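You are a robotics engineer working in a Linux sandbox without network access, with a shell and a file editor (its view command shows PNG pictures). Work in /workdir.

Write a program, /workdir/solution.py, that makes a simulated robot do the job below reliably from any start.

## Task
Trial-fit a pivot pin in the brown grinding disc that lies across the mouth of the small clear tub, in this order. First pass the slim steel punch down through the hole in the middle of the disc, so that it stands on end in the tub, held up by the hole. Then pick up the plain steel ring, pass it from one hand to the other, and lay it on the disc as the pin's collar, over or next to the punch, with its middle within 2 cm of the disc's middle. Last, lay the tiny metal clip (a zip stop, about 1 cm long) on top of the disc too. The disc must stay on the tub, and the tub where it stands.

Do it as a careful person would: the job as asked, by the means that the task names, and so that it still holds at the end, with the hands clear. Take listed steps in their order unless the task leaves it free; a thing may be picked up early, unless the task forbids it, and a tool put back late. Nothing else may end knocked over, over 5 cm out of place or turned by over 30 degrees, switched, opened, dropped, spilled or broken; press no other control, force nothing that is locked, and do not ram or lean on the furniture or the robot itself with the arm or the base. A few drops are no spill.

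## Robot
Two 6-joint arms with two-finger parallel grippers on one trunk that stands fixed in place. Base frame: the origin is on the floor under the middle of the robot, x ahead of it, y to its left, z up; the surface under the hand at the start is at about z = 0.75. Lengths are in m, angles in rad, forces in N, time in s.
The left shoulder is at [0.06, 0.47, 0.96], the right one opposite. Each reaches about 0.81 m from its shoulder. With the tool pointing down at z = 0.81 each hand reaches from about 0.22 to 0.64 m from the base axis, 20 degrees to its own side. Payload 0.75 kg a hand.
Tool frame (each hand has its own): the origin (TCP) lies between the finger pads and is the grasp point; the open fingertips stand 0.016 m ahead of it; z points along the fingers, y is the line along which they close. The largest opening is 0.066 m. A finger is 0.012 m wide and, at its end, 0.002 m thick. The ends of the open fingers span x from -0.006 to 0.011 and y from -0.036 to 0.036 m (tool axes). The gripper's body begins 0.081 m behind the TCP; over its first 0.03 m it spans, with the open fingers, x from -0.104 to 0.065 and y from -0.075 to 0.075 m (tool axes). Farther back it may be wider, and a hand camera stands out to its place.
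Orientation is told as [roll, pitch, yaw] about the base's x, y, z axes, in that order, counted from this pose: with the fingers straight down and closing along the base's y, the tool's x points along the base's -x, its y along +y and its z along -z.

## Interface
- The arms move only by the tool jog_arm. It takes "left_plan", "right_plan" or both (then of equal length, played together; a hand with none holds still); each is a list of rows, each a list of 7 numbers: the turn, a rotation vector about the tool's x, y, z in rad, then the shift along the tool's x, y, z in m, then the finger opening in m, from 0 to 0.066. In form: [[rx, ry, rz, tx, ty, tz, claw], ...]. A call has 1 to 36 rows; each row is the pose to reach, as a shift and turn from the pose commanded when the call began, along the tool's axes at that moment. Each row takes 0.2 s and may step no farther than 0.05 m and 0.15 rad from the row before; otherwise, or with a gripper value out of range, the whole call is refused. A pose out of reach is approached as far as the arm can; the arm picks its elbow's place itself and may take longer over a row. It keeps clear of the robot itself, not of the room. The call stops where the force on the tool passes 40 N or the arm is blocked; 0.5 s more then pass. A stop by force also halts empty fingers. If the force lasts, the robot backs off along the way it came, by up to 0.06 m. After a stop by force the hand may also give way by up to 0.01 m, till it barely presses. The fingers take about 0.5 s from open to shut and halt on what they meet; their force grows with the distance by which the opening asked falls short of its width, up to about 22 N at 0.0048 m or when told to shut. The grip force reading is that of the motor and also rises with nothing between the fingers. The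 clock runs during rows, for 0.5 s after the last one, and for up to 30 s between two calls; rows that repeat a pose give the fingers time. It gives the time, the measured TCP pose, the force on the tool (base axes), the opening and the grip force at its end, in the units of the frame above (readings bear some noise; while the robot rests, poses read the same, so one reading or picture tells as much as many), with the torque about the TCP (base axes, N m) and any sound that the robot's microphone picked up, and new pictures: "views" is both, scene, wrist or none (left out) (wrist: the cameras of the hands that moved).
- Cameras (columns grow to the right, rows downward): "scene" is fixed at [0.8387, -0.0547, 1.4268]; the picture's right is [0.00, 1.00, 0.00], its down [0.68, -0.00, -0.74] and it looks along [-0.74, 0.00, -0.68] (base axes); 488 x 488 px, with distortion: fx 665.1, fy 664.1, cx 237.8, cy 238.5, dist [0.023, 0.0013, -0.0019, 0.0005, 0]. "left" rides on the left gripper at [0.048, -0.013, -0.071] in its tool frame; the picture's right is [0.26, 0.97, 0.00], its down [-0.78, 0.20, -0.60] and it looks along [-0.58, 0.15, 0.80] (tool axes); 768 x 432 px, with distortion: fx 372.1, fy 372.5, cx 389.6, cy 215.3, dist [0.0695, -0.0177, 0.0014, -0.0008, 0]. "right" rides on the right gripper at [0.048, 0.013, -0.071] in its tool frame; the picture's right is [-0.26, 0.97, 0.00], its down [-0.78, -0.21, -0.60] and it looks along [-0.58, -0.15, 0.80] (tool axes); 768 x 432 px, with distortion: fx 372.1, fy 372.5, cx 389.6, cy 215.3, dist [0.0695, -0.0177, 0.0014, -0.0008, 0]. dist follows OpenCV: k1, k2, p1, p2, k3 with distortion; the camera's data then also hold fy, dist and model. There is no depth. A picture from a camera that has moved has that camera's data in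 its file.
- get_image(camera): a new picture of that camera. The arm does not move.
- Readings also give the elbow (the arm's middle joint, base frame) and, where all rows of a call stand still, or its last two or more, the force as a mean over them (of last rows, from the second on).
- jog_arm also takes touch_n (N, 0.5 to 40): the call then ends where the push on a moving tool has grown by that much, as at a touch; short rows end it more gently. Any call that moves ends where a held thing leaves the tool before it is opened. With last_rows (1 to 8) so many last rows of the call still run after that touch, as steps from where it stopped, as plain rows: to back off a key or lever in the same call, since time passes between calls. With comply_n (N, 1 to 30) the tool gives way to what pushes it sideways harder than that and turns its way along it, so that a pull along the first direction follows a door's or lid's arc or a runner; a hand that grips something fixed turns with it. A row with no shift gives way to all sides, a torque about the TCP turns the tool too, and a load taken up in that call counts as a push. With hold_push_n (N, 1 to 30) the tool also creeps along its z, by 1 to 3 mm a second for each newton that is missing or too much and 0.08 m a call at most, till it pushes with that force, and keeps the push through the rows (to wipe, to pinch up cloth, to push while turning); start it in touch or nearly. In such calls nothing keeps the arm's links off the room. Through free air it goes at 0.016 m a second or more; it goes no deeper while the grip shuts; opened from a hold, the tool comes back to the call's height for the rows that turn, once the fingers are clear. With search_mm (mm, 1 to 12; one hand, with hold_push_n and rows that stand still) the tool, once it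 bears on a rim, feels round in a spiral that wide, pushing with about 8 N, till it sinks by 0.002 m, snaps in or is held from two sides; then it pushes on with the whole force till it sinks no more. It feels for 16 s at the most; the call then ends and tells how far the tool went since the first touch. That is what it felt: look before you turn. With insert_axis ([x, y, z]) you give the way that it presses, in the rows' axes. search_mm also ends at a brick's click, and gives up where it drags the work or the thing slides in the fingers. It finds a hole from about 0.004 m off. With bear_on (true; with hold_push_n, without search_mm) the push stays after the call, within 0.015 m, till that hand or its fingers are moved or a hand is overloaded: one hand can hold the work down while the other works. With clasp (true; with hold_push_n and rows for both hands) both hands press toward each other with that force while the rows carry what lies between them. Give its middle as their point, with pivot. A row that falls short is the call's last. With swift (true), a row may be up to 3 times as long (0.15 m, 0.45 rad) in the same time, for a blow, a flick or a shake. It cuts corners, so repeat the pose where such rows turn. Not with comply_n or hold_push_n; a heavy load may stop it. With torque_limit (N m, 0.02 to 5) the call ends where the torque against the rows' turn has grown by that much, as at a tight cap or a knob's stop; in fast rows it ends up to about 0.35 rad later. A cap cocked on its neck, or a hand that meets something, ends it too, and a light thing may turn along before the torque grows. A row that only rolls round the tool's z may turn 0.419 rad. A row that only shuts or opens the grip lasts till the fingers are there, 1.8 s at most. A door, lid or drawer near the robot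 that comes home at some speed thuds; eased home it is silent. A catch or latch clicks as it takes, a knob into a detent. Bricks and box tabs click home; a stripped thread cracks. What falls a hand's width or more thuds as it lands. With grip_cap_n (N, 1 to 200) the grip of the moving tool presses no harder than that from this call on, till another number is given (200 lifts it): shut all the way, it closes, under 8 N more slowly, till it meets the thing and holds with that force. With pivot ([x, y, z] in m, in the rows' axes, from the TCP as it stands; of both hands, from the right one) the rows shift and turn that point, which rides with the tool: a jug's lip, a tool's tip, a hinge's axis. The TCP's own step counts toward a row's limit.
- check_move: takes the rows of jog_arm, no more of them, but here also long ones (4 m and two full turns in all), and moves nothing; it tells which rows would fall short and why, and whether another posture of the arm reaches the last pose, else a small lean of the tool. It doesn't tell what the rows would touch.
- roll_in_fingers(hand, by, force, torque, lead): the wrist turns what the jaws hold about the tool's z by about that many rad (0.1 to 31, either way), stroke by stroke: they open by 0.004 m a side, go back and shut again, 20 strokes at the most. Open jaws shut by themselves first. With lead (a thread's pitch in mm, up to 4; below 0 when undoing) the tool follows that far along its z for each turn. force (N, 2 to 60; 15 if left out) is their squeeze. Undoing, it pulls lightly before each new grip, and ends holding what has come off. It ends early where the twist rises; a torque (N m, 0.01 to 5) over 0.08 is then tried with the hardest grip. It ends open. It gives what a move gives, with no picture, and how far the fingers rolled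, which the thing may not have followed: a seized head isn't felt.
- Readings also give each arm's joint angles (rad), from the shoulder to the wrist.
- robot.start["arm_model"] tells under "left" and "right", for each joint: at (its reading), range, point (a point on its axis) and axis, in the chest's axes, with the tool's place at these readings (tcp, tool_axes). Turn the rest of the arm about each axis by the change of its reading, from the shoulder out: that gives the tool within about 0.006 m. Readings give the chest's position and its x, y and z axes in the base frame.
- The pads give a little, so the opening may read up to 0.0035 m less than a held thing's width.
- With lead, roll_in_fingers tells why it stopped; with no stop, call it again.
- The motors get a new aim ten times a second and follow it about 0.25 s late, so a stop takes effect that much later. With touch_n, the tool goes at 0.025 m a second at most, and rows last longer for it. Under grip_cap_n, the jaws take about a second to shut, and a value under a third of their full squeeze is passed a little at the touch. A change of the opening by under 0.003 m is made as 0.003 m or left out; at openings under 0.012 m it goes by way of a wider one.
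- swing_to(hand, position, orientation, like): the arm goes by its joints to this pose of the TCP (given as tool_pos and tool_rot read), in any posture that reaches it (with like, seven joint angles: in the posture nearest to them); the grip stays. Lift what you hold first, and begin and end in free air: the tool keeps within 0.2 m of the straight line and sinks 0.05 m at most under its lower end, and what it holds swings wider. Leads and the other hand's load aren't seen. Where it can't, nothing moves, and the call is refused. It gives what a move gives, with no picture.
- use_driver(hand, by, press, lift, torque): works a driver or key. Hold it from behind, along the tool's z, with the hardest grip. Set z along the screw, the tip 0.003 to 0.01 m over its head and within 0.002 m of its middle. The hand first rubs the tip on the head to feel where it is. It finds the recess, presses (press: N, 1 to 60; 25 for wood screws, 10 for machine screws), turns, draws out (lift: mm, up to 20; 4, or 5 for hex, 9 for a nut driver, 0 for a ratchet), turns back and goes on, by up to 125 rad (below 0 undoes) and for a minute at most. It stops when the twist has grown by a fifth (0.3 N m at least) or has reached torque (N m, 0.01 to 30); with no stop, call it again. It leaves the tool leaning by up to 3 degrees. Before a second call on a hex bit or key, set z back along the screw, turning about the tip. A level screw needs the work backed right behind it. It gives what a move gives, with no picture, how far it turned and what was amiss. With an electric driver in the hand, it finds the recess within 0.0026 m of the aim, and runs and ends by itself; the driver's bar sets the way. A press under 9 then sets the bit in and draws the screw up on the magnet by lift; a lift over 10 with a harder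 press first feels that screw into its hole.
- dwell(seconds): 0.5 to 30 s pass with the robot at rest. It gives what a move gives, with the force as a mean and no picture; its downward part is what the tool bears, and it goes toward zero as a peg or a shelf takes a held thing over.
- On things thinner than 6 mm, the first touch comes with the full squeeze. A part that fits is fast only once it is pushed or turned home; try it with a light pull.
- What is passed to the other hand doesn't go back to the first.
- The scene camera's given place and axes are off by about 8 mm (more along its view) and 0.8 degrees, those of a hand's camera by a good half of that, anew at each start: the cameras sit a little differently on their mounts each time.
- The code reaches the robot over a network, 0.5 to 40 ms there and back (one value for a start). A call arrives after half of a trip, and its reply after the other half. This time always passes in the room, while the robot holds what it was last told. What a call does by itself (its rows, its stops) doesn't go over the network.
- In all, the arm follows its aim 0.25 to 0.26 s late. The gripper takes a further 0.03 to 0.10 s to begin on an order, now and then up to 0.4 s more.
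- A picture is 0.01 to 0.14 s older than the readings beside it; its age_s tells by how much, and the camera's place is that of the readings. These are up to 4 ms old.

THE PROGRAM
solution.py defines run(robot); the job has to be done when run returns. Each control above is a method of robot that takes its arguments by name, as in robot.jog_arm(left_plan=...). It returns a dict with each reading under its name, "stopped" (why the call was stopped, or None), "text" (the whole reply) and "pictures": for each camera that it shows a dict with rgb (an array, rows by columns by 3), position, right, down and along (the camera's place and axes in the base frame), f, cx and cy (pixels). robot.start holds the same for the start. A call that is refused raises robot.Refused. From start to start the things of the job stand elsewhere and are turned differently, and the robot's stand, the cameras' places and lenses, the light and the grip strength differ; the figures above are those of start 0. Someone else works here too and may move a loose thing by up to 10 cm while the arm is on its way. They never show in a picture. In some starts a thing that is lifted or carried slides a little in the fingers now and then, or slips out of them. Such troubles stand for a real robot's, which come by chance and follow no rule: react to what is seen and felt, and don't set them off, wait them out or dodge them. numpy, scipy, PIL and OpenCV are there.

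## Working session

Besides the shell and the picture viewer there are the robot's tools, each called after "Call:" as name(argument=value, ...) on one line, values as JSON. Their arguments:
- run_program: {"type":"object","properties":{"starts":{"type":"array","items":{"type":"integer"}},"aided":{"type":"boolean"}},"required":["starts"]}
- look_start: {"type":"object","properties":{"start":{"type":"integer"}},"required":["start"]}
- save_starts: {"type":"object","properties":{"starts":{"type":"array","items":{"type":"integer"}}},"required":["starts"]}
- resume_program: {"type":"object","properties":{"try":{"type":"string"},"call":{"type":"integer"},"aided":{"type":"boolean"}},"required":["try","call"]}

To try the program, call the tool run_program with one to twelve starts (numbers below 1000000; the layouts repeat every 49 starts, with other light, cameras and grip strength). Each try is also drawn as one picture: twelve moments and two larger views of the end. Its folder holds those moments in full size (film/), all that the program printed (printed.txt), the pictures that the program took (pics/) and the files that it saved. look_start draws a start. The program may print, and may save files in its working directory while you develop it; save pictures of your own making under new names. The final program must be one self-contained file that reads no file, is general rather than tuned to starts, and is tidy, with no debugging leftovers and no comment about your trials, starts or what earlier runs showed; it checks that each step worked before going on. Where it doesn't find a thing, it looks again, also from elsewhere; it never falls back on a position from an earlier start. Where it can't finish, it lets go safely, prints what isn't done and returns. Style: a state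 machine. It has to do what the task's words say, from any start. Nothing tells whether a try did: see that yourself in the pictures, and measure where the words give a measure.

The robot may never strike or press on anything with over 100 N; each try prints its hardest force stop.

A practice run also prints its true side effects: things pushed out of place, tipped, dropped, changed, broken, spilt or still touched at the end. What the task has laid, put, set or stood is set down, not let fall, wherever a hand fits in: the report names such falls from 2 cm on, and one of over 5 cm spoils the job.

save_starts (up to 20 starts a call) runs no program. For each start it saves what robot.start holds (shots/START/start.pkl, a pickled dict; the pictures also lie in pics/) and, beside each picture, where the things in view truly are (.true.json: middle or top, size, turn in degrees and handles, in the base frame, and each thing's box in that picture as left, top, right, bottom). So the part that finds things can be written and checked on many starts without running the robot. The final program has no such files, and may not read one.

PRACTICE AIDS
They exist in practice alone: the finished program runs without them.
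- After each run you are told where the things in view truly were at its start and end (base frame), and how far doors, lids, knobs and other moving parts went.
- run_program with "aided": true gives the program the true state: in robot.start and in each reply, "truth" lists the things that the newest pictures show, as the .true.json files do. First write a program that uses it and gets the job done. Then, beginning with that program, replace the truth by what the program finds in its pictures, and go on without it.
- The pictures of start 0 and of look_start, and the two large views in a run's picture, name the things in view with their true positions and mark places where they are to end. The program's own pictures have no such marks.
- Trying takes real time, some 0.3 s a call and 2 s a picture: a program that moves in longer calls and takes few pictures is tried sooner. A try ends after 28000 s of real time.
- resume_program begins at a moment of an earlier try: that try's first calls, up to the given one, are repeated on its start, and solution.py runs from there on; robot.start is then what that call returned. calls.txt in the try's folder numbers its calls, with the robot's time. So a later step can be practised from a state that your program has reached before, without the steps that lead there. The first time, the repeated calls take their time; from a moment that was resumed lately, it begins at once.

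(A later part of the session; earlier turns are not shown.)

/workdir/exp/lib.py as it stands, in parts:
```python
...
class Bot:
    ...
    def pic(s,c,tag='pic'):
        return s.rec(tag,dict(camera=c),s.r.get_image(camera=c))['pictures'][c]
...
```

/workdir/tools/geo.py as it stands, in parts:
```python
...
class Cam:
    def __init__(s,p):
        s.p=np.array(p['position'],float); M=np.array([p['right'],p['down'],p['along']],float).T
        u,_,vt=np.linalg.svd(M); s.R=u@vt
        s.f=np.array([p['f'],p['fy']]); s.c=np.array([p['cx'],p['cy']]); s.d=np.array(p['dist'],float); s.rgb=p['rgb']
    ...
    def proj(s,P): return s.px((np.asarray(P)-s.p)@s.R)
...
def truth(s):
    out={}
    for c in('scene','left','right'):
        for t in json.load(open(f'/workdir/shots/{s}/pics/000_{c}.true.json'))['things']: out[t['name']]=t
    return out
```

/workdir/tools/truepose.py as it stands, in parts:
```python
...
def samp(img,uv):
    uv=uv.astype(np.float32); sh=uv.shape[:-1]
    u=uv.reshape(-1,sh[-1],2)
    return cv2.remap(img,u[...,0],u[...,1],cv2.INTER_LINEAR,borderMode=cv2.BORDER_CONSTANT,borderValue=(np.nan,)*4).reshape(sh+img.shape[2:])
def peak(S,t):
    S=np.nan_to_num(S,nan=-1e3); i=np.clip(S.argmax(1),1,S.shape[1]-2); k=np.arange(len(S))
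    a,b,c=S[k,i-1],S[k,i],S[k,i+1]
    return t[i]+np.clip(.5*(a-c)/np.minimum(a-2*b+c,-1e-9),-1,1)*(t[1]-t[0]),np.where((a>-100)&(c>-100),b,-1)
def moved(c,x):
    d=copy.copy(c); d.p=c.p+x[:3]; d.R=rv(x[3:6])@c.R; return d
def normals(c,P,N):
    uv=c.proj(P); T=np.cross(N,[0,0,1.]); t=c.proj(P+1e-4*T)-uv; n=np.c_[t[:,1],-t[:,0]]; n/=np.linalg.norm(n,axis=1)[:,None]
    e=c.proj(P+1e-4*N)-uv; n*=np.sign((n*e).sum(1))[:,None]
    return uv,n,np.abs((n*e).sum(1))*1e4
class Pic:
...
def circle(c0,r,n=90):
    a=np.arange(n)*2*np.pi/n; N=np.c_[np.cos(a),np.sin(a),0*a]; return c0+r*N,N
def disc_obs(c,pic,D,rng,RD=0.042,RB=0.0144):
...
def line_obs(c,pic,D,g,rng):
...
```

```bash
cd /workdir; cat > tools/discgeo.py <<'E'
import sys; sys.path.insert(0,'/workdir/tools')
from truepose import *
np.set_printoptions(suppress=True,linewidth=200,precision=2)
V=[]
for d in ['runs/004_start0','runs/004_start1','runs/004_start2']:
    T=pickle.load(open(d+'/true.pkl','rb')); log=pickle.load(open(d+'/log.pkl','rb'))
    E=[(h,e) for e in log if e['tag']=='cal' for h in e['pictures']]
    for (h,e),o in zip(E,T['out']):
        if o['nl']<120 or o['nd']<120: continue
        c=Cam(e['pictures'][h]); pic=Pic(c); c.p,c.R=o['p'],o['R']; D=T['D']
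        P,U,N=disc_obs(c,pic,D,3); rad=np.linalg.norm((P-D)[:,:2],axis=1); kind=np.where(rad<.02,2,np.where(P[:,2]>.8,0,1))
        # hole edge
        Ph,Nh=circle(D+[0,0,.002],.0077,40); uv,nn,sc=normals(c,Ph,Nh); t=np.arange(-5,5.1,.5)
        oo,st=peak(np.abs(np.gradient(samp(pic.Lm,uv[:,None]+t[None,:,None]*nn[:,None]),.5,axis=1)),t); ok=(st>.03)&(((c.p-Ph)*Nh).sum(1)>0)
        P=np.r_[P,Ph[ok]];U=np.r_[U,(uv+oo[:,None]*nn)[ok]];N=np.r_[N,nn[ok]];kind=np.r_[kind,np.full(ok.sum(),3)]
        dirs=(P-D)*[1,1,0]; dirs/=np.linalg.norm(dirs,axis=1)[:,None]
        c.rgb=None; V.append((c,D,dirs,kind,U,N,line_obs(c,pic,D,T['g'],4)))
from scipy.sparse import lil_matrix
def res(X,parts=False):
    g=X[:7]; out=[]
    for i,(c,D,dirs,kind,U,N,lo) in enumerate(V):
        c=moved(c,X[7+6*i:13+6*i]); P=D+dirs*np.array([g[0],g[0],g[1],g[5]])[kind][:,None]; P[:,2]=np.array([g[2],g[3],g[4],g[4]])[kind]
        out.append(np.r_[((c.proj(P)-U)*N).sum(1)+g[6]*1e3*np.array([1,1,-1,0])[kind],((c.proj(lo[0])-lo[1])*lo[2]).sum(1)])
    return out if parts else np.concatenate(out)
X=np.r_[.042,.0144,.802,.798,.802,.0077,0,np.zeros(6*len(V))]; pr=res(X,True); sp=lil_matrix((sum(map(len,pr)),len(X))); k=0
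for i,r in enumerate(pr): sp[k:k+len(r),:7]=1; sp[k:k+len(r),7+6*i:13+6*i]=1; k+=len(r)
r=least_squares(res,X,jac_sparsity=sp,loss='soft_l1',f_scale=.5,x_scale='jac',max_nfev=40)
print(len(V),r.x[:7]*1e3); pr=res(r.x,True)
for k in range(4): print(k,np.median(np.abs(np.concatenate([p[:len(v[3])][v[3]==k] for p,v in zip(pr,V)]))))
E
time python3 tools/discgeo.py
```

```text
87 [ 41.86  14.61 801.63 799.53 803.16   7.58  -0.01]
0 0.09936256282157471
1 0.10292399627160696
2 0.11732002623370746
3 0.11524930103127537
real	0m4.726s
user	0m5.707s
sys	0m0.136s
```

```bash
cd /workdir
mkdir -p src; cat > src/10_base.py <<'E'
import cv2
import numpy as np
from scipy.spatial.transform import Rotation

# Sizes of the work (m). Heights are in the base frame.
TABLE = 0.75
DISC_TOP, DISC_RADIUS, DISC_EDGE = TABLE + 0.0516, 0.0419, 0.0021
BUSH_RISE, BUSH_RADIUS, HOLE_RADIUS = 0.0015, 0.0146, 0.0076
TUB_RADIUS = 0.057
PUNCH_LENGTH, PUNCH_RADIUS, PUNCH_TAPER, PUNCH_TIP_RADIUS = 0.064, 0.004, 0.014, 0.002
RING_RADIUS, RING_WIRE = 0.0107, 0.0018
CLIP_SIZE = (0.012, 0.0046, 0.003)

WIDE_OPEN = 0.066
FINGER_AHEAD = 0.016
TOOL_DOWN = np.diag([-1.0, 1.0, -1.0])
X, Y, Z = np.eye(3)


class Setback(Exception):
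    """A step did not work out; the state machine decides how to go on."""


# --------------------------------------------------------------------------
# Geometry. Poses are 4 x 4 matrices.

def unit(v):
    return v / np.linalg.norm(v, axis=-1, keepdims=True)


def turn(vector):
    return cv2.Rodrigues(np.asarray(vector, float))[0]


def turn_of(matrix):
    return Rotation.from_matrix(matrix[:3, :3]).as_rotvec()


def pose(position=(0, 0, 0), axes=np.eye(3)):
    result = np.eye(4)
    result[:3, :3], result[:3, 3] = axes, position
    return result


def nudge(twist):
    """The pose that a shift (first three) and a turn (last three) lead to."""
    return pose(twist[:3], turn(twist[3:]))


def inverse(frame):
    return pose(-frame[:3, 3] @ frame[:3, :3], frame[:3, :3].T)


def carry(frame, points):
    return np.asarray(points) @ frame[:3, :3].T + frame[:3, 3]


def shifted(frame, shift):
    return pose(frame[:3, 3] + shift, frame[:3, :3])


def gap(start, goal):
    """Shift and turn from one pose to another, in base axes."""
    return np.r_[goal[:3, 3] - start[:3, 3], turn_of(goal[:3, :3] @ start[:3, :3].T)]


def axes_along(z, x_hint):
    y = unit(np.cross(z, x_hint))
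    return np.column_stack([np.cross(y, unit(z)), y, unit(z)])


def heading(angle):
    angle = np.asarray(angle, float)
    return np.stack([np.cos(angle), np.sin(angle), 0 * angle], -1)


def tool_axes(yaw, lean=0.0, roll=0.0):
    """Fingers down, swung by `lean` toward the heading `yaw`, then rolled about themselves."""
    return turn(yaw * Z) @ turn(-lean * Y) @ TOOL_DOWN @ turn(roll * Z)


def robust_fit(residual, spread, scale=0.6, rounds=5):
    """Least squares with Cauchy weights; `spread` is how far each unknown may be from zero."""
    spread = np.asarray(spread, float)
    x = np.zeros(len(spread))
    for _ in range(rounds):
        r = residual(x * spread)
        jac = np.array([(residual((x + 1e-4 * d) * spread) - r) / 1e-4 for d in np.eye(len(x))])
        weighted = jac / (scale ** 2 + r ** 2)
        x -= np.linalg.solve(weighted @ jac.T + np.eye(len(x)), weighted @ r + x)
    return x * spread


# --------------------------------------------------------------------------
# Arms

class Chain:
    """Seven links joined by six joints, each of which turns about its own z."""

    def __init__(self, links):
        self.links = links

    def frames(self, q):
        result = [self.links[0]]
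        for angle, link in zip(q, self.links[1:]):
            c, s = np.cos(angle), np.sin(angle)
            joint = np.array([[c, -s, 0, 0], [s, c, 0, 0], [0, 0, 1, 0], [0, 0, 0, 1]])
            result.append(result[-1] @ joint @ link)
        return np.array(result)

    def end(self, q):
        return self.frames(q)[-1]

    def solve(self, goal, q, rounds=30):
        """Joint angles near q that reach the goal, or None."""
        weight = np.array([1, 1, 1, 0.3, 0.3, 0.3])
        for _ in range(rounds):
            frames = self.frames(q)
            error = gap(frames[-1], goal) * weight
            if np.linalg.norm(error) < 3e-5:
                return q
            axes, arms = frames[:6, :3, 2], frames[-1, :3, 3] - frames[:6, :3, 3]
            jac = np.c_[np.cross(axes, arms), axes] * weight
            step = np.linalg.solve(jac @ jac.T + 2e-5 * np.eye(6), jac @ error)
            q = q + step * min(1.0, 0.5 / np.abs(step).max())
        return None


class Arm:
    """One arm. Its poses are true poses of the point midway between the fingertips.

    `motor` is the chain as the robot believes it, `real` the calibrated one. The joints
    sag and stick, so each command runs ahead of its joint by the slack that it needs.
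    """

    JOINTS = [0, 1, 3, 4, 5, 6]
    EASY_POSTURE = np.array([0.7, 0.3, 1.5, 0.0, 1.1, 0.0])
    MASSES = np.array([0.83, 0.49, 0.45, 0.13, 0.75])
    # Joint minus command while the joint goes up and down: at no load, and per N m of load.
    SLACK = np.array([[-2.5, -11.0, -4.6, -2.5, -3.0, -3.5], [2.5, 10.3, 2.3, 2.5, 3.0, 3.5]]) / 1000
    SLACK_PER_LOAD = np.array([[0.0, 2.0, 0.9, 10.0, 5.0, 0.0], [0.0, 4.1, 2.3, 10.0, 5.0, 0.0]]) / 1000

    def __init__(self, robot, readings, name):
        self.robot, self.readings, self.name = robot, readings, name
        self.side = 1 if name == "left" else -1
        model = robot.start["arm_model"][name]
        chest = pose(readings["chest position"], np.array(readings["chest axes"]).T)
        links, previous = [], inverse(chest)
        for j in self.JOINTS:
            axis = np.array(model["axis"][j])
            frame = pose(model["point"][j], axes_along(axis, np.eye(3)[np.abs(axis).argmin()]))
            links.append(inverse(previous) @ frame @ pose(axes=turn(-model["at"][j] * Z)))
            previous = frame
        tool = pose(model["tcp"], Rotation.from_matrix(np.array(model["tool_axes"]).T).as_matrix())
        self.motor = Chain(links + [inverse(previous) @ tool])
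        self.design = links + [self.motor.links[-1] @ pose(FINGER_AHEAD * Z)]
        self.real = Chain(self.design)
        self.limits = np.array(model["range"])[self.JOINTS] + [0.1, -0.1]
        self.limits[2, 0], self.limits[4, 0] = 0.5, 0.25  # elbow and wrist stay bent
        self.shoulder = self.motor.frames(self.EASY_POSTURE)[1, :3, 3]
        self.slack_bias = np.zeros((2, 6))
        self.claw = WIDE_OPEN
        self.q = np.array(readings[name + "_joint angles"])[self.JOINTS]
        self.note(robot.start)
        self.command = self.q
        self.camera = inverse(self.tip) @ View(robot.start["pictures"][name]).pose

    @property
    def tip(self):
        return self.real.end(self.q)

    @property
    def opening(self):
        return self.readings[self.name + "_opening"]

    def note(self, reply):
        """Takes in a reply; the pose reading gives finer joint angles than the encoders do."""
        self.readings.update(reply)
        coarse = np.array(self.readings[self.name + "_joint angles"])[self.JOINTS]
        axes = Rotation.from_euler("xyz", self.readings[self.name + "_tool_rot"]).as_matrix()
        fine = self.motor.solve(pose(self.readings[self.name + "_tool_pos"], axes @ TOOL_DOWN), coarse)
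        self.q = coarse if fine is None else fine

    def outward(self, point):
        """Heading from the shoulder to a point."""
        return np.arctan2(point[1] - self.shoulder[1], point[0] - self.shoulder[0])

    def within_limits(self, q):
        return q is not None and np.all((q >= self.limits[:, 0]) & (q <= self.limits[:, 1]))

    def posture(self, goal):
        """Joint angles with the elbow up and the wrist unflipped that reach the goal, or None."""
        frames = self.real.frames(self.EASY_POSTURE)
        wrist = carry(goal @ inverse(frames[6]), frames[4, :3, 3])
        if np.linalg.norm(wrist - self.shoulder) > 0.61:
            return None
        q = self.EASY_POSTURE.copy()
        q[5] = turn_of(inverse(frames[6]) @ goal) @ frames[6, :3, :3].T @ frames[5, :3, 2]
        q = self.real.solve(goal, q)
        if q is None:
            return None
        if q[4] < 0:
            q = q * [1, 1, 1, 1, -1, 1] + [0, 0, 0, np.pi, 0, np.pi]
        q = self.real.solve(goal, (q + np.pi) % (2 * np.pi) - np.pi)
        return q if self.within_limits(q) else None

    def slack(self, q):
        frames = self.motor.frames(q)
        points, axes = frames[:6, :3, 3], frames[:6, :3, 2]
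        centres = np.vstack([(points[1:5] + points[2:]) / 2, carry(frames[6], [-0.012, 0, -0.085])])
        borne = np.triu(np.ones((6, 5)), -1) * self.MASSES
        levers = borne @ centres - borne.sum(1, keepdims=True) * points
        load = (np.cross(levers, -9.81 * Z) * axes).sum(1)
        return self.SLACK + self.SLACK_PER_LOAD * load + self.slack_bias

    def anchor(self, q):
        """Swings to a posture, after which the commanded pose is known exactly."""
        goal = self.motor.end(q)
        angles = Rotation.from_matrix(goal[:3, :3] @ TOOL_DOWN).as_euler("xyz")
        self.note(self.robot.swing_to(hand=self.name, position=goal[:3, 3].tolist(),
                                      orientation=angles.tolist(), like=np.insert(q, 2, 0).tolist()))
        self.command = q

    def play(self, commands, **options):
        """Sends joint commands as rows, in as many calls as that takes."""
        pending = [self.command]
        for q in commands:
            step = gap(self.motor.end(pending[-1]), self.motor.end(q))
            parts = int(max(np.linalg.norm(step[:3]) / 0.04, np.linalg.norm(step[3:]) / 0.13)) + 1
            pending.extend(np.linspace(pending[-1], q, parts + 1)[1:])
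        del pending[0]
        while pending:
            origin, rows = inverse(self.motor.end(self.command)), []
            while pending and len(rows) < 36 and (not rows or np.linalg.norm(rows[-1][:3]) < 2.7):
                self.command = pending.pop(0)
                step = origin @ self.motor.end(self.command)
                rows.append([*turn_of(step).tolist(), *step[:3, 3].tolist(), float(self.claw)])
            reply = self.robot.jog_arm(**{self.name + "_plan": rows}, **options)
            self.note(reply)
            if reply["stopped"]:
                self.command = self.q - self.slack(self.q).mean(0)
                raise Setback(f"the {self.name} arm was stopped: {reply['stopped']}")

    def follow(self, path, free=True):
        """Leads the joints along a path; in free air their slack is learnt on the way."""
        start, previous, commands = self.q, self.q, [self.command]
        direction = np.zeros(6)
        for q in path:
            moving = np.abs(q - previous) > 4e-4
            direction = np.where(moving, np.sign(q - previous), direction)
            slack = self.slack(q)
            ahead = np.where(direction > 0, slack[0], slack[1])
            if len(commands) == 1:
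                take_up = previous - ahead - 0.002 * direction
                commands.append(np.where(direction * (take_up - commands[0]) > 0, take_up, commands[0]))
            commands.append(np.where(moving, q - ahead, commands[-1]))
            previous = np.where(moving, q, previous)
        self.play(commands[1:] + commands[-1:])
        if free:
            surprise = self.q - self.command - ahead
            slid = np.abs(self.q - start) > 0.004
            for row, sign in enumerate((1, -1)):
                self.slack_bias[row] += np.where(slid & (direction == sign), 0.4 * surprise, 0)

    def line(self, goal, pace):
        """Postures along the straight way to the goal, `pace` metres apart."""
        start, q, path = self.tip, self.q, []
        step = gap(start, goal)
        count = int(max(np.linalg.norm(step[:3]), 0.2 * np.linalg.norm(step[3:])) / pace) + 1
        for part in np.linspace(0, 1, count + 1)[1:]:
            q = self.real.solve(pose(start[:3, 3] + part * step[:3],
                                     turn(part * step[3:]) @ start[:3, :3]), q)
            if q is None:
                raise Setback(f"the {self.name} arm cannot reach that far")
            path.append(q)
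        return path

    def glide(self, goal, pace=0.01, free=True):
        self.follow(self.line(goal, pace), free)

    def settle(self, goal, pace=0.01, within=0.001):
        """Glides to the goal and corrects until the fingertips are there."""
        for _ in range(4):
            self.glide(goal, pace)
            if np.linalg.norm(gap(self.tip, goal)[:3]) < within:
                break

    def sweep(self, goal_q):
        """Postures of a smooth move by the joints."""
        span = np.abs(goal_q - self.q) * [0.6, 0.6, 0.5, 0.2, 0.2, 0.2]
        parts = np.linspace(0, 1, int(np.linalg.norm(span) / 0.022) + 4)[1:, None]
        return list(self.q + (goal_q - self.q) * (3 * parts ** 2 - 2 * parts ** 3))

    def grip(self, width, **options):
        self.claw = width
        self.play([self.command] * 3, **options)

    def look(self):
        view = View(self.robot.get_image(camera=self.name)["pictures"][self.name], self.tip @ self.camera)
        view.arm, view.q, view.opening = self, self.q, self.opening
        view.mask_fingers(self.tip, self.opening)
        return view
E
cat > src/20_view.py <<'E'


# --------------------------------------------------------------------------
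# Pictures

def sample(image, pixels):
    """Bilinear look-up at any array of pixels; NaN outside the picture."""
    flat = np.asarray(pixels, np.float32).reshape(-1, pixels.shape[-2], 2)
    values = cv2.remap(image, flat[..., 0], flat[..., 1], cv2.INTER_LINEAR,
                       borderMode=cv2.BORDER_CONSTANT, borderValue=(np.nan,) * 4)
    return values.reshape(pixels.shape[:-1] + image.shape[2:])


def blur(image, sigma):
    return cv2.GaussianBlur(image, (0, 0), sigma)


def finger_corners(opening, side):
    """In the tip frame: a finger's outer and two inner end corners, and two edges that run back."""
    mirror = np.array([1, side, 1])
    corners = np.array([[0.00475, 0.00165, 0.0005], [0.0049, 0.0001, 0.0002], [-0.0049, -0.0001, -0.0002]])
    edges = np.array([[0.202, 0.435, -1], [-0.362, 0.101, -1]])
    return (corners + opening / 2 * Y) * mirror, edges * mirror


class View:
    """A picture, white-balanced on the table, and the camera that took it."""

    def __init__(self, picture, camera=None):
        axes = Rotation.from_matrix(np.array([picture[k] for k in ("right", "down", "along")]).T)
        self.pose = pose(picture["position"], axes.as_matrix()) if camera is None else camera
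        self.focus = np.array([picture["f"], picture.get("fy", picture["f"])])
        self.middle = np.array([picture["cx"], picture["cy"]])
        self.distortion = np.array(picture.get("dist", np.zeros(5)), float)
        rgb = picture["rgb"].astype(np.float32)
        level = rgb.mean(-1)
        white = np.median(rgb[level >= np.percentile(level, 65)], axis=0)
        self.rgb = rgb / np.maximum(white, 1).astype(np.float32)
        self.grey = blur(self.rgb.mean(-1), 0.8)
        self.hidden = np.zeros(level.shape, np.float32)  # NaN where fingers are in the way
        self.arm = self.q = self.opening = None

    @property
    def eye(self):
        return self.pose[:3, 3]

    def project(self, points):
        v = (np.asarray(points) - self.eye) @ self.pose[:3, :3]
        depth = np.maximum(v[..., 2], 1e-3)
        x, y = v[..., 0] / depth, v[..., 1] / depth
        k1, k2, p1, p2, k3 = self.distortion
        r = np.minimum(x * x + y * y, 2.0)
        gain = 1 + r * (k1 + r * (k2 + r * k3))
        bent = np.stack([x * gain + 2 * p1 * x * y + p2 * (r + 2 * x * x),
                         y * gain + 2 * p2 * x * y + p1 * (r + 2 * y * y)], -1)
        return bent * self.focus + self.middle

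    def mask_fingers(self, tip, opening):
        mask = np.zeros(self.hidden.shape, np.uint8)
        for side in (-1, 1):
            (outer, near, far), (back_outer, back_far) = finger_corners(opening, side)
            reach = np.linspace(0, 0.09, 10)[:, None]
            outline = np.vstack([(outer + reach * back_outer)[::-1], near, far + reach * back_far])
            cv2.fillPoly(mask, [np.int32(self.project(carry(tip, outline)))], 1)
        self.hidden[cv2.dilate(mask, np.ones((7, 7), np.uint8)) > 0] = np.nan

    def plan(self, image, grid):
        """The image as it lies on a grid of points; NaN where they cannot be seen."""
        hidden = self.hidden if image.ndim == 2 else self.hidden[..., None]
        return sample(image + hidden, self.project(grid))


def level_grid(middle, half, step):
    """Points on a level square; rows run along x, columns along y."""
    span = np.arange(-round(half / step), round(half / step) + 1) * step
    return middle + span[:, None, None] * X + span[None, :, None] * Y


def edge_normals(view, points, tangents, outwards):
    pixels = view.project(points)
    along = unit(view.project(points + 1e-4 * tangents) - pixels)
    normals = along[:, ::-1] * [1, -1]
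    facing = ((view.project(points + 1e-4 * outwards) - pixels) * normals).sum(1)
    return pixels, normals * np.where(facing < 0, -1, 1)[:, None]


def trace_edges(image, pixels, normals, reach, least):
    """The steepest rise along each normal: where it is, and whether it is steep enough."""
    steps = np.arange(-reach, reach + 0.1, 0.5)
    rise = np.gradient(sample(image, pixels[:, None] + steps[:, None] * normals[:, None]), 0.5, axis=1)
    seen = np.isfinite(rise)
    rise = np.where(seen, rise, -1.0)
    rows, best = np.arange(len(rise)), np.clip(rise.argmax(1), 1, len(steps) - 2)
    before, peak, after = (rise[rows, best + k] for k in (-1, 0, 1))
    fine = np.clip(0.5 * (before - after) / np.minimum(before - 2 * peak + after, -1e-9), -1, 1)
    good = (peak > least) & seen[rows, best - 1] & seen[rows, best + 1]
    return pixels + (steps[best] + 0.5 * fine)[:, None] * normals, good


def fit_outline(view, image, frame, outline, reaches, spread, least):
    """Moves a frame until its outline (points, tangents, bright sides) lies on the image's edges.

    Returns the frame and the share of the outline that is confirmed.
    """
    twist = np.zeros(6)
    for reach in reaches:
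        now = frame @ nudge(twist)
        points, tangents, outwards = outline(now)
        pixels, normals = edge_normals(view, carry(now, points), tangents @ now[:3, :3].T,
                                       outwards @ now[:3, :3].T)
        found, good = trace_edges(image, pixels, normals, reach, least)

        def misses(x):
            return ((view.project(carry(frame @ nudge(x), points)) - found) * normals).sum(1)[good]

        twist = robust_fit(misses, spread, scale=max(0.5, reach / 6))
    return frame @ nudge(twist), np.sum(np.abs(misses(twist)) < 1.0) / len(points)


def find_fingers(views):
    """Where the camera sits in the tip frame, from views with the hand wide open, or None.

    The fingers are black and do not move in the picture, so they stay dark in all views.
    """
    view = views[-1]
    image = np.minimum(np.max([v.grey for v in views], axis=0), 0.8)
    parts = []
    for side in (-1, 1):
        (outer, near, far), (back_outer, back_far) = finger_corners(view.opening, side)
        for start, along, outward, span in ((outer, back_outer, X + side * Y, (0.002, 0.022, 14)),
                                            (near, far - near, Z, (0.15, 0.85, 10)),
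                                            (far, back_far, -X, (0.002, 0.03, 14))):
            parts += [(start + s * along, unit(along), outward) for s in np.linspace(*span)]
    outline = tuple(map(np.array, zip(*parts)))
    tip = view.pose @ inverse(view.arm.camera)
    _, normals = edge_normals(view, carry(tip, outline[0]), *(a @ tip[:3, :3].T for a in outline[1:]))
    shifts = np.mgrid[-0.018:0.0181:0.0012, -0.018:0.0181:0.0012, -0.018:0.0181:0.003].reshape(3, -1).T
    pixels, soft = view.project(carry(tip, outline[0] + shifts[:, None])), blur(image, 2)
    contrast = np.nansum(sample(soft, pixels + 3 * normals) - sample(soft, pixels - 3 * normals), axis=1)
    tip, share = fit_outline(view, image, tip @ pose(shifts[contrast.argmax()]), lambda _: outline,
                             (8, 4, 2), [0.01] * 3 + [0.008] * 3, 0.03)
    return inverse(tip) @ view.pose if share > 0.7 else None


def spot_disc(view, middle, half):
    """Roughly where a dark brown disc with a pale middle lies near a point, or None."""
    step = 0.002
    grid = level_grid(np.r_[middle[:2], DISC_TOP], half + 0.055, step)
    rgb = view.plan(blur(view.rgb, 1.0), grid)
    grey = rgb.mean(-1)
    with np.errstate(invalid="ignore"):
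        brown = (grey < 0.6) & (rgb[..., 0] - rgb[..., 2] > 0.1 * (grey + 0.05))
        pale = grey > 0.45
    radius = np.linalg.norm(level_grid(np.zeros(3), 0.054, step), axis=-1)
    face, around = (radius > 0.018) & (radius < 0.039), (radius > 0.045) & (radius < 0.054)

    def share(mask, zone):
        return cv2.filter2D(mask.astype(np.float32), -1, zone / zone.sum(), borderType=cv2.BORDER_CONSTANT)

    score = (share(brown, face) - share(pale & ~brown, face) - share(brown, around)
             - 0.3 * share(brown, radius < 0.012))
    best = np.unravel_index(score.argmax(), score.shape)
    return grid[best] if score[best] > 0.3 else None


def fit_disc(view, middle, tilt=0.1):
    """The frame of the disc's top face, fitted to its rim and its bush, or None."""
    def outline(frame):
        rim, bush = (heading(np.linspace(0, 2 * np.pi, n, endpoint=False)) for n in (110, 50))
        near = (rim * (carry(inverse(frame), view.eye) - DISC_RADIUS * rim)).sum(1) > 0
        points = np.vstack([DISC_RADIUS * rim - DISC_EDGE * near[:, None] * Z,
                            BUSH_RADIUS * bush + BUSH_RISE * Z])
        outwards = np.vstack([rim, -bush])
        return points, np.cross(outwards, Z), outwards

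    scale = view.focus[0] / np.linalg.norm(middle - view.eye)
    frame, share = fit_outline(view, view.grey + view.hidden, pose(middle), outline,
                               (round(0.006 * scale) + 2, 6, 3, 2), [0.02] * 3 + [tilt, tilt, 1e-6], 0.012)
    return (frame, share) if share > 0.3 else (None, share)


# --------------------------------------------------------------------------
# Calibration

# How far each link may be off: shift and turn in the frame of its joint, the last at the tip.
LINK_SPREAD = np.array([[0.003, 0.003, 0.003, 0.008, 0.008, 0.020],
                        [0.001, 0.001, 0.001, 0.003, 0.003, 0.020],
                        [0.001, 0.001, 0.001, 0.003, 0.003, 0.025],
                        [0.001, 0.001, 0.001, 0.003, 0.003, 0.050],
                        [0.001, 0.001, 0.001, 0.003, 0.003, 0.045],
                        [0.001, 0.001, 0.001, 0.003, 0.003, 0.070],
                        [0.004, 0.004, 0.004, 0.005, 0.005, 0.005]])


def calibrate(arms, sightings, disc):
    """Fits both arms' links, and the disc's place, to sightings of the level disc.

    A sighting is (arm, joint angles, the disc's frame in the camera's). Returns the place.
    """
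    size = LINK_SPREAD.size
    spread = np.r_[np.tile(LINK_SPREAD.ravel(), len(arms)), 0.02, 0.02]
    noise = np.array([0.0007, 0.0007, 0.0007, 0.006, 0.006])
    x = np.zeros(len(spread))
    for done in range(9):
        errors = (x * spread)[:-2].reshape(len(arms), 7, 6)
        for arm, twists in zip(arms, errors):
            arm.real = Chain([link @ nudge(twist) for link, twist in zip(arm.design, twists)])
        place = disc + np.r_[(x * spread)[-2:], 0]
        normal, slope = np.eye(len(x)), x.copy()
        for arm, q, seen in sightings:
            frames = arm.real.frames(q)
            found = frames[-1] @ arm.camera @ seen
            r = np.r_[found[:3, 3] - place, found[:2, 2]] / noise
            axes = frames[:, :3, :3].transpose(0, 2, 1)
            by_link = np.zeros((7, 6, 5))
            by_link[:, :3, :3] = axes
            by_link[:, 3:, :3] = np.cross(axes, (found[:3, 3] - frames[:, :3, 3])[:, None])
            by_link[:, 3:, 3:] = np.cross(axes, found[:3, 2])[..., :2]
            jac = np.zeros((len(x), 5))
            jac[arms.index(arm) * size:][:size] = by_link.reshape(size, 5)
            jac[-2:, :2] = -np.eye(2)
            jac *= spread[:, None] / noise
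            weight = 1 if done < 3 else 1 / (1 + r @ r / 15)
            normal += weight * jac @ jac.T
            slope += weight * jac @ r
        x -= np.linalg.solve(normal, slope)
    return place
E
cat > tools/build.sh <<'E'
#!/bin/bash
# usage: build.sh out parts...
out=$1; shift; cd /workdir; cat "$@" > $out
E
chmod +x tools/build.sh
cat > tools/t_disc.py <<'E'
import sys,pickle,json,time; sys.path.insert(0,'/workdir/tools')
exec(open('src/10_base.py').read()+open('src/20_view.py').read())
from geo import truth
np.set_printoptions(suppress=True,linewidth=200,precision=1)
class R: pass
E=[]
for s in range(40):
    d=pickle.load(open(f'shots/{s}/start.pkl','rb')); D=np.array(truth(s)['grinding disc']['centre'])
    v=View(d['pictures']['scene']); m=spot_disc(v,np.array([.45,0,0]),.3)
    r=R(); r.start=d; o=''
    for h in('left','right'):
        a=Arm(r,dict(d),h); w=View(d['pictures'][h]); w.arm=a; w.opening=a.opening; t=time.time(); c=find_fingers([w])
        o+=f' {h} '+('None' if c is None else str(gap(a.camera,c)*[1e3,1e3,1e3,57,57,57]))
    if s<8 or m is None or 'None' in o: print(s,None if m is None else (m-D)*1e3,o,round(time.time()-t,2))
    E.append(m-D)
print(np.abs(E).max(0)*1e3,np.std(E,0)*1e3)
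E
python3 tools/t_disc.py
```

```text
0 [ 15.  -18.    1.6]  left [ 0.1 -1.9  0.1 -0.5  0.3 -0.2] right [ 5.4 -0.5 -6.9 -0.3 -0.4  0. ] 0.07
1 [ 8.  12.   1.6]  left [-13.    0.    6.6   0.1  -0.1  -0.3] right [-4.5 -4.6 -2.7 -0.3 -0.1 -0.1] 0.08
2 [-17.   -4.    1.6]  left [-5.2 -1.1  4.   0.1 -0.5 -0.1] right [ 4.4 -2.8 -4.5  0.1 -0.1  0.1] 0.07
3 [  2.  -30.    1.6]  left [-6.6  1.   1.2 -0.2  0.1  0.4] right [-4.2  4.1  4.   0.3 -0.4  0.3] 0.07
4 [-1.  10.   1.6]  left [-2.4 -2.7  5.3 -0.5 -0.  -0.1] right [-1.8 -3.1  0.5  0.1 -0.  -0.2] 0.07
5 [-4.   4.   1.6]  left [ 4.1  4.8 -8.  -0.2  0.3  0.3] right [-0.3  0.7 -3.7 -0.1  0.3 -0.5] 0.07
6 [0.  2.  1.6]  left [-9.3  1.  -0.   0.2 -0.4 -0.3] right [-1.1 -2.1  4.3  0.4 -0.1  0.1] 0.07
7 [-10.   -2.    1.6]  left [-0.1 -0.  -1.5  0.1 -0.4 -0.1] right [-5.5 -0.5  1.6 -0.   0.1 -0.3] 0.13
[18.  30.   1.6] [ 9.1 11.4  0. ]
```

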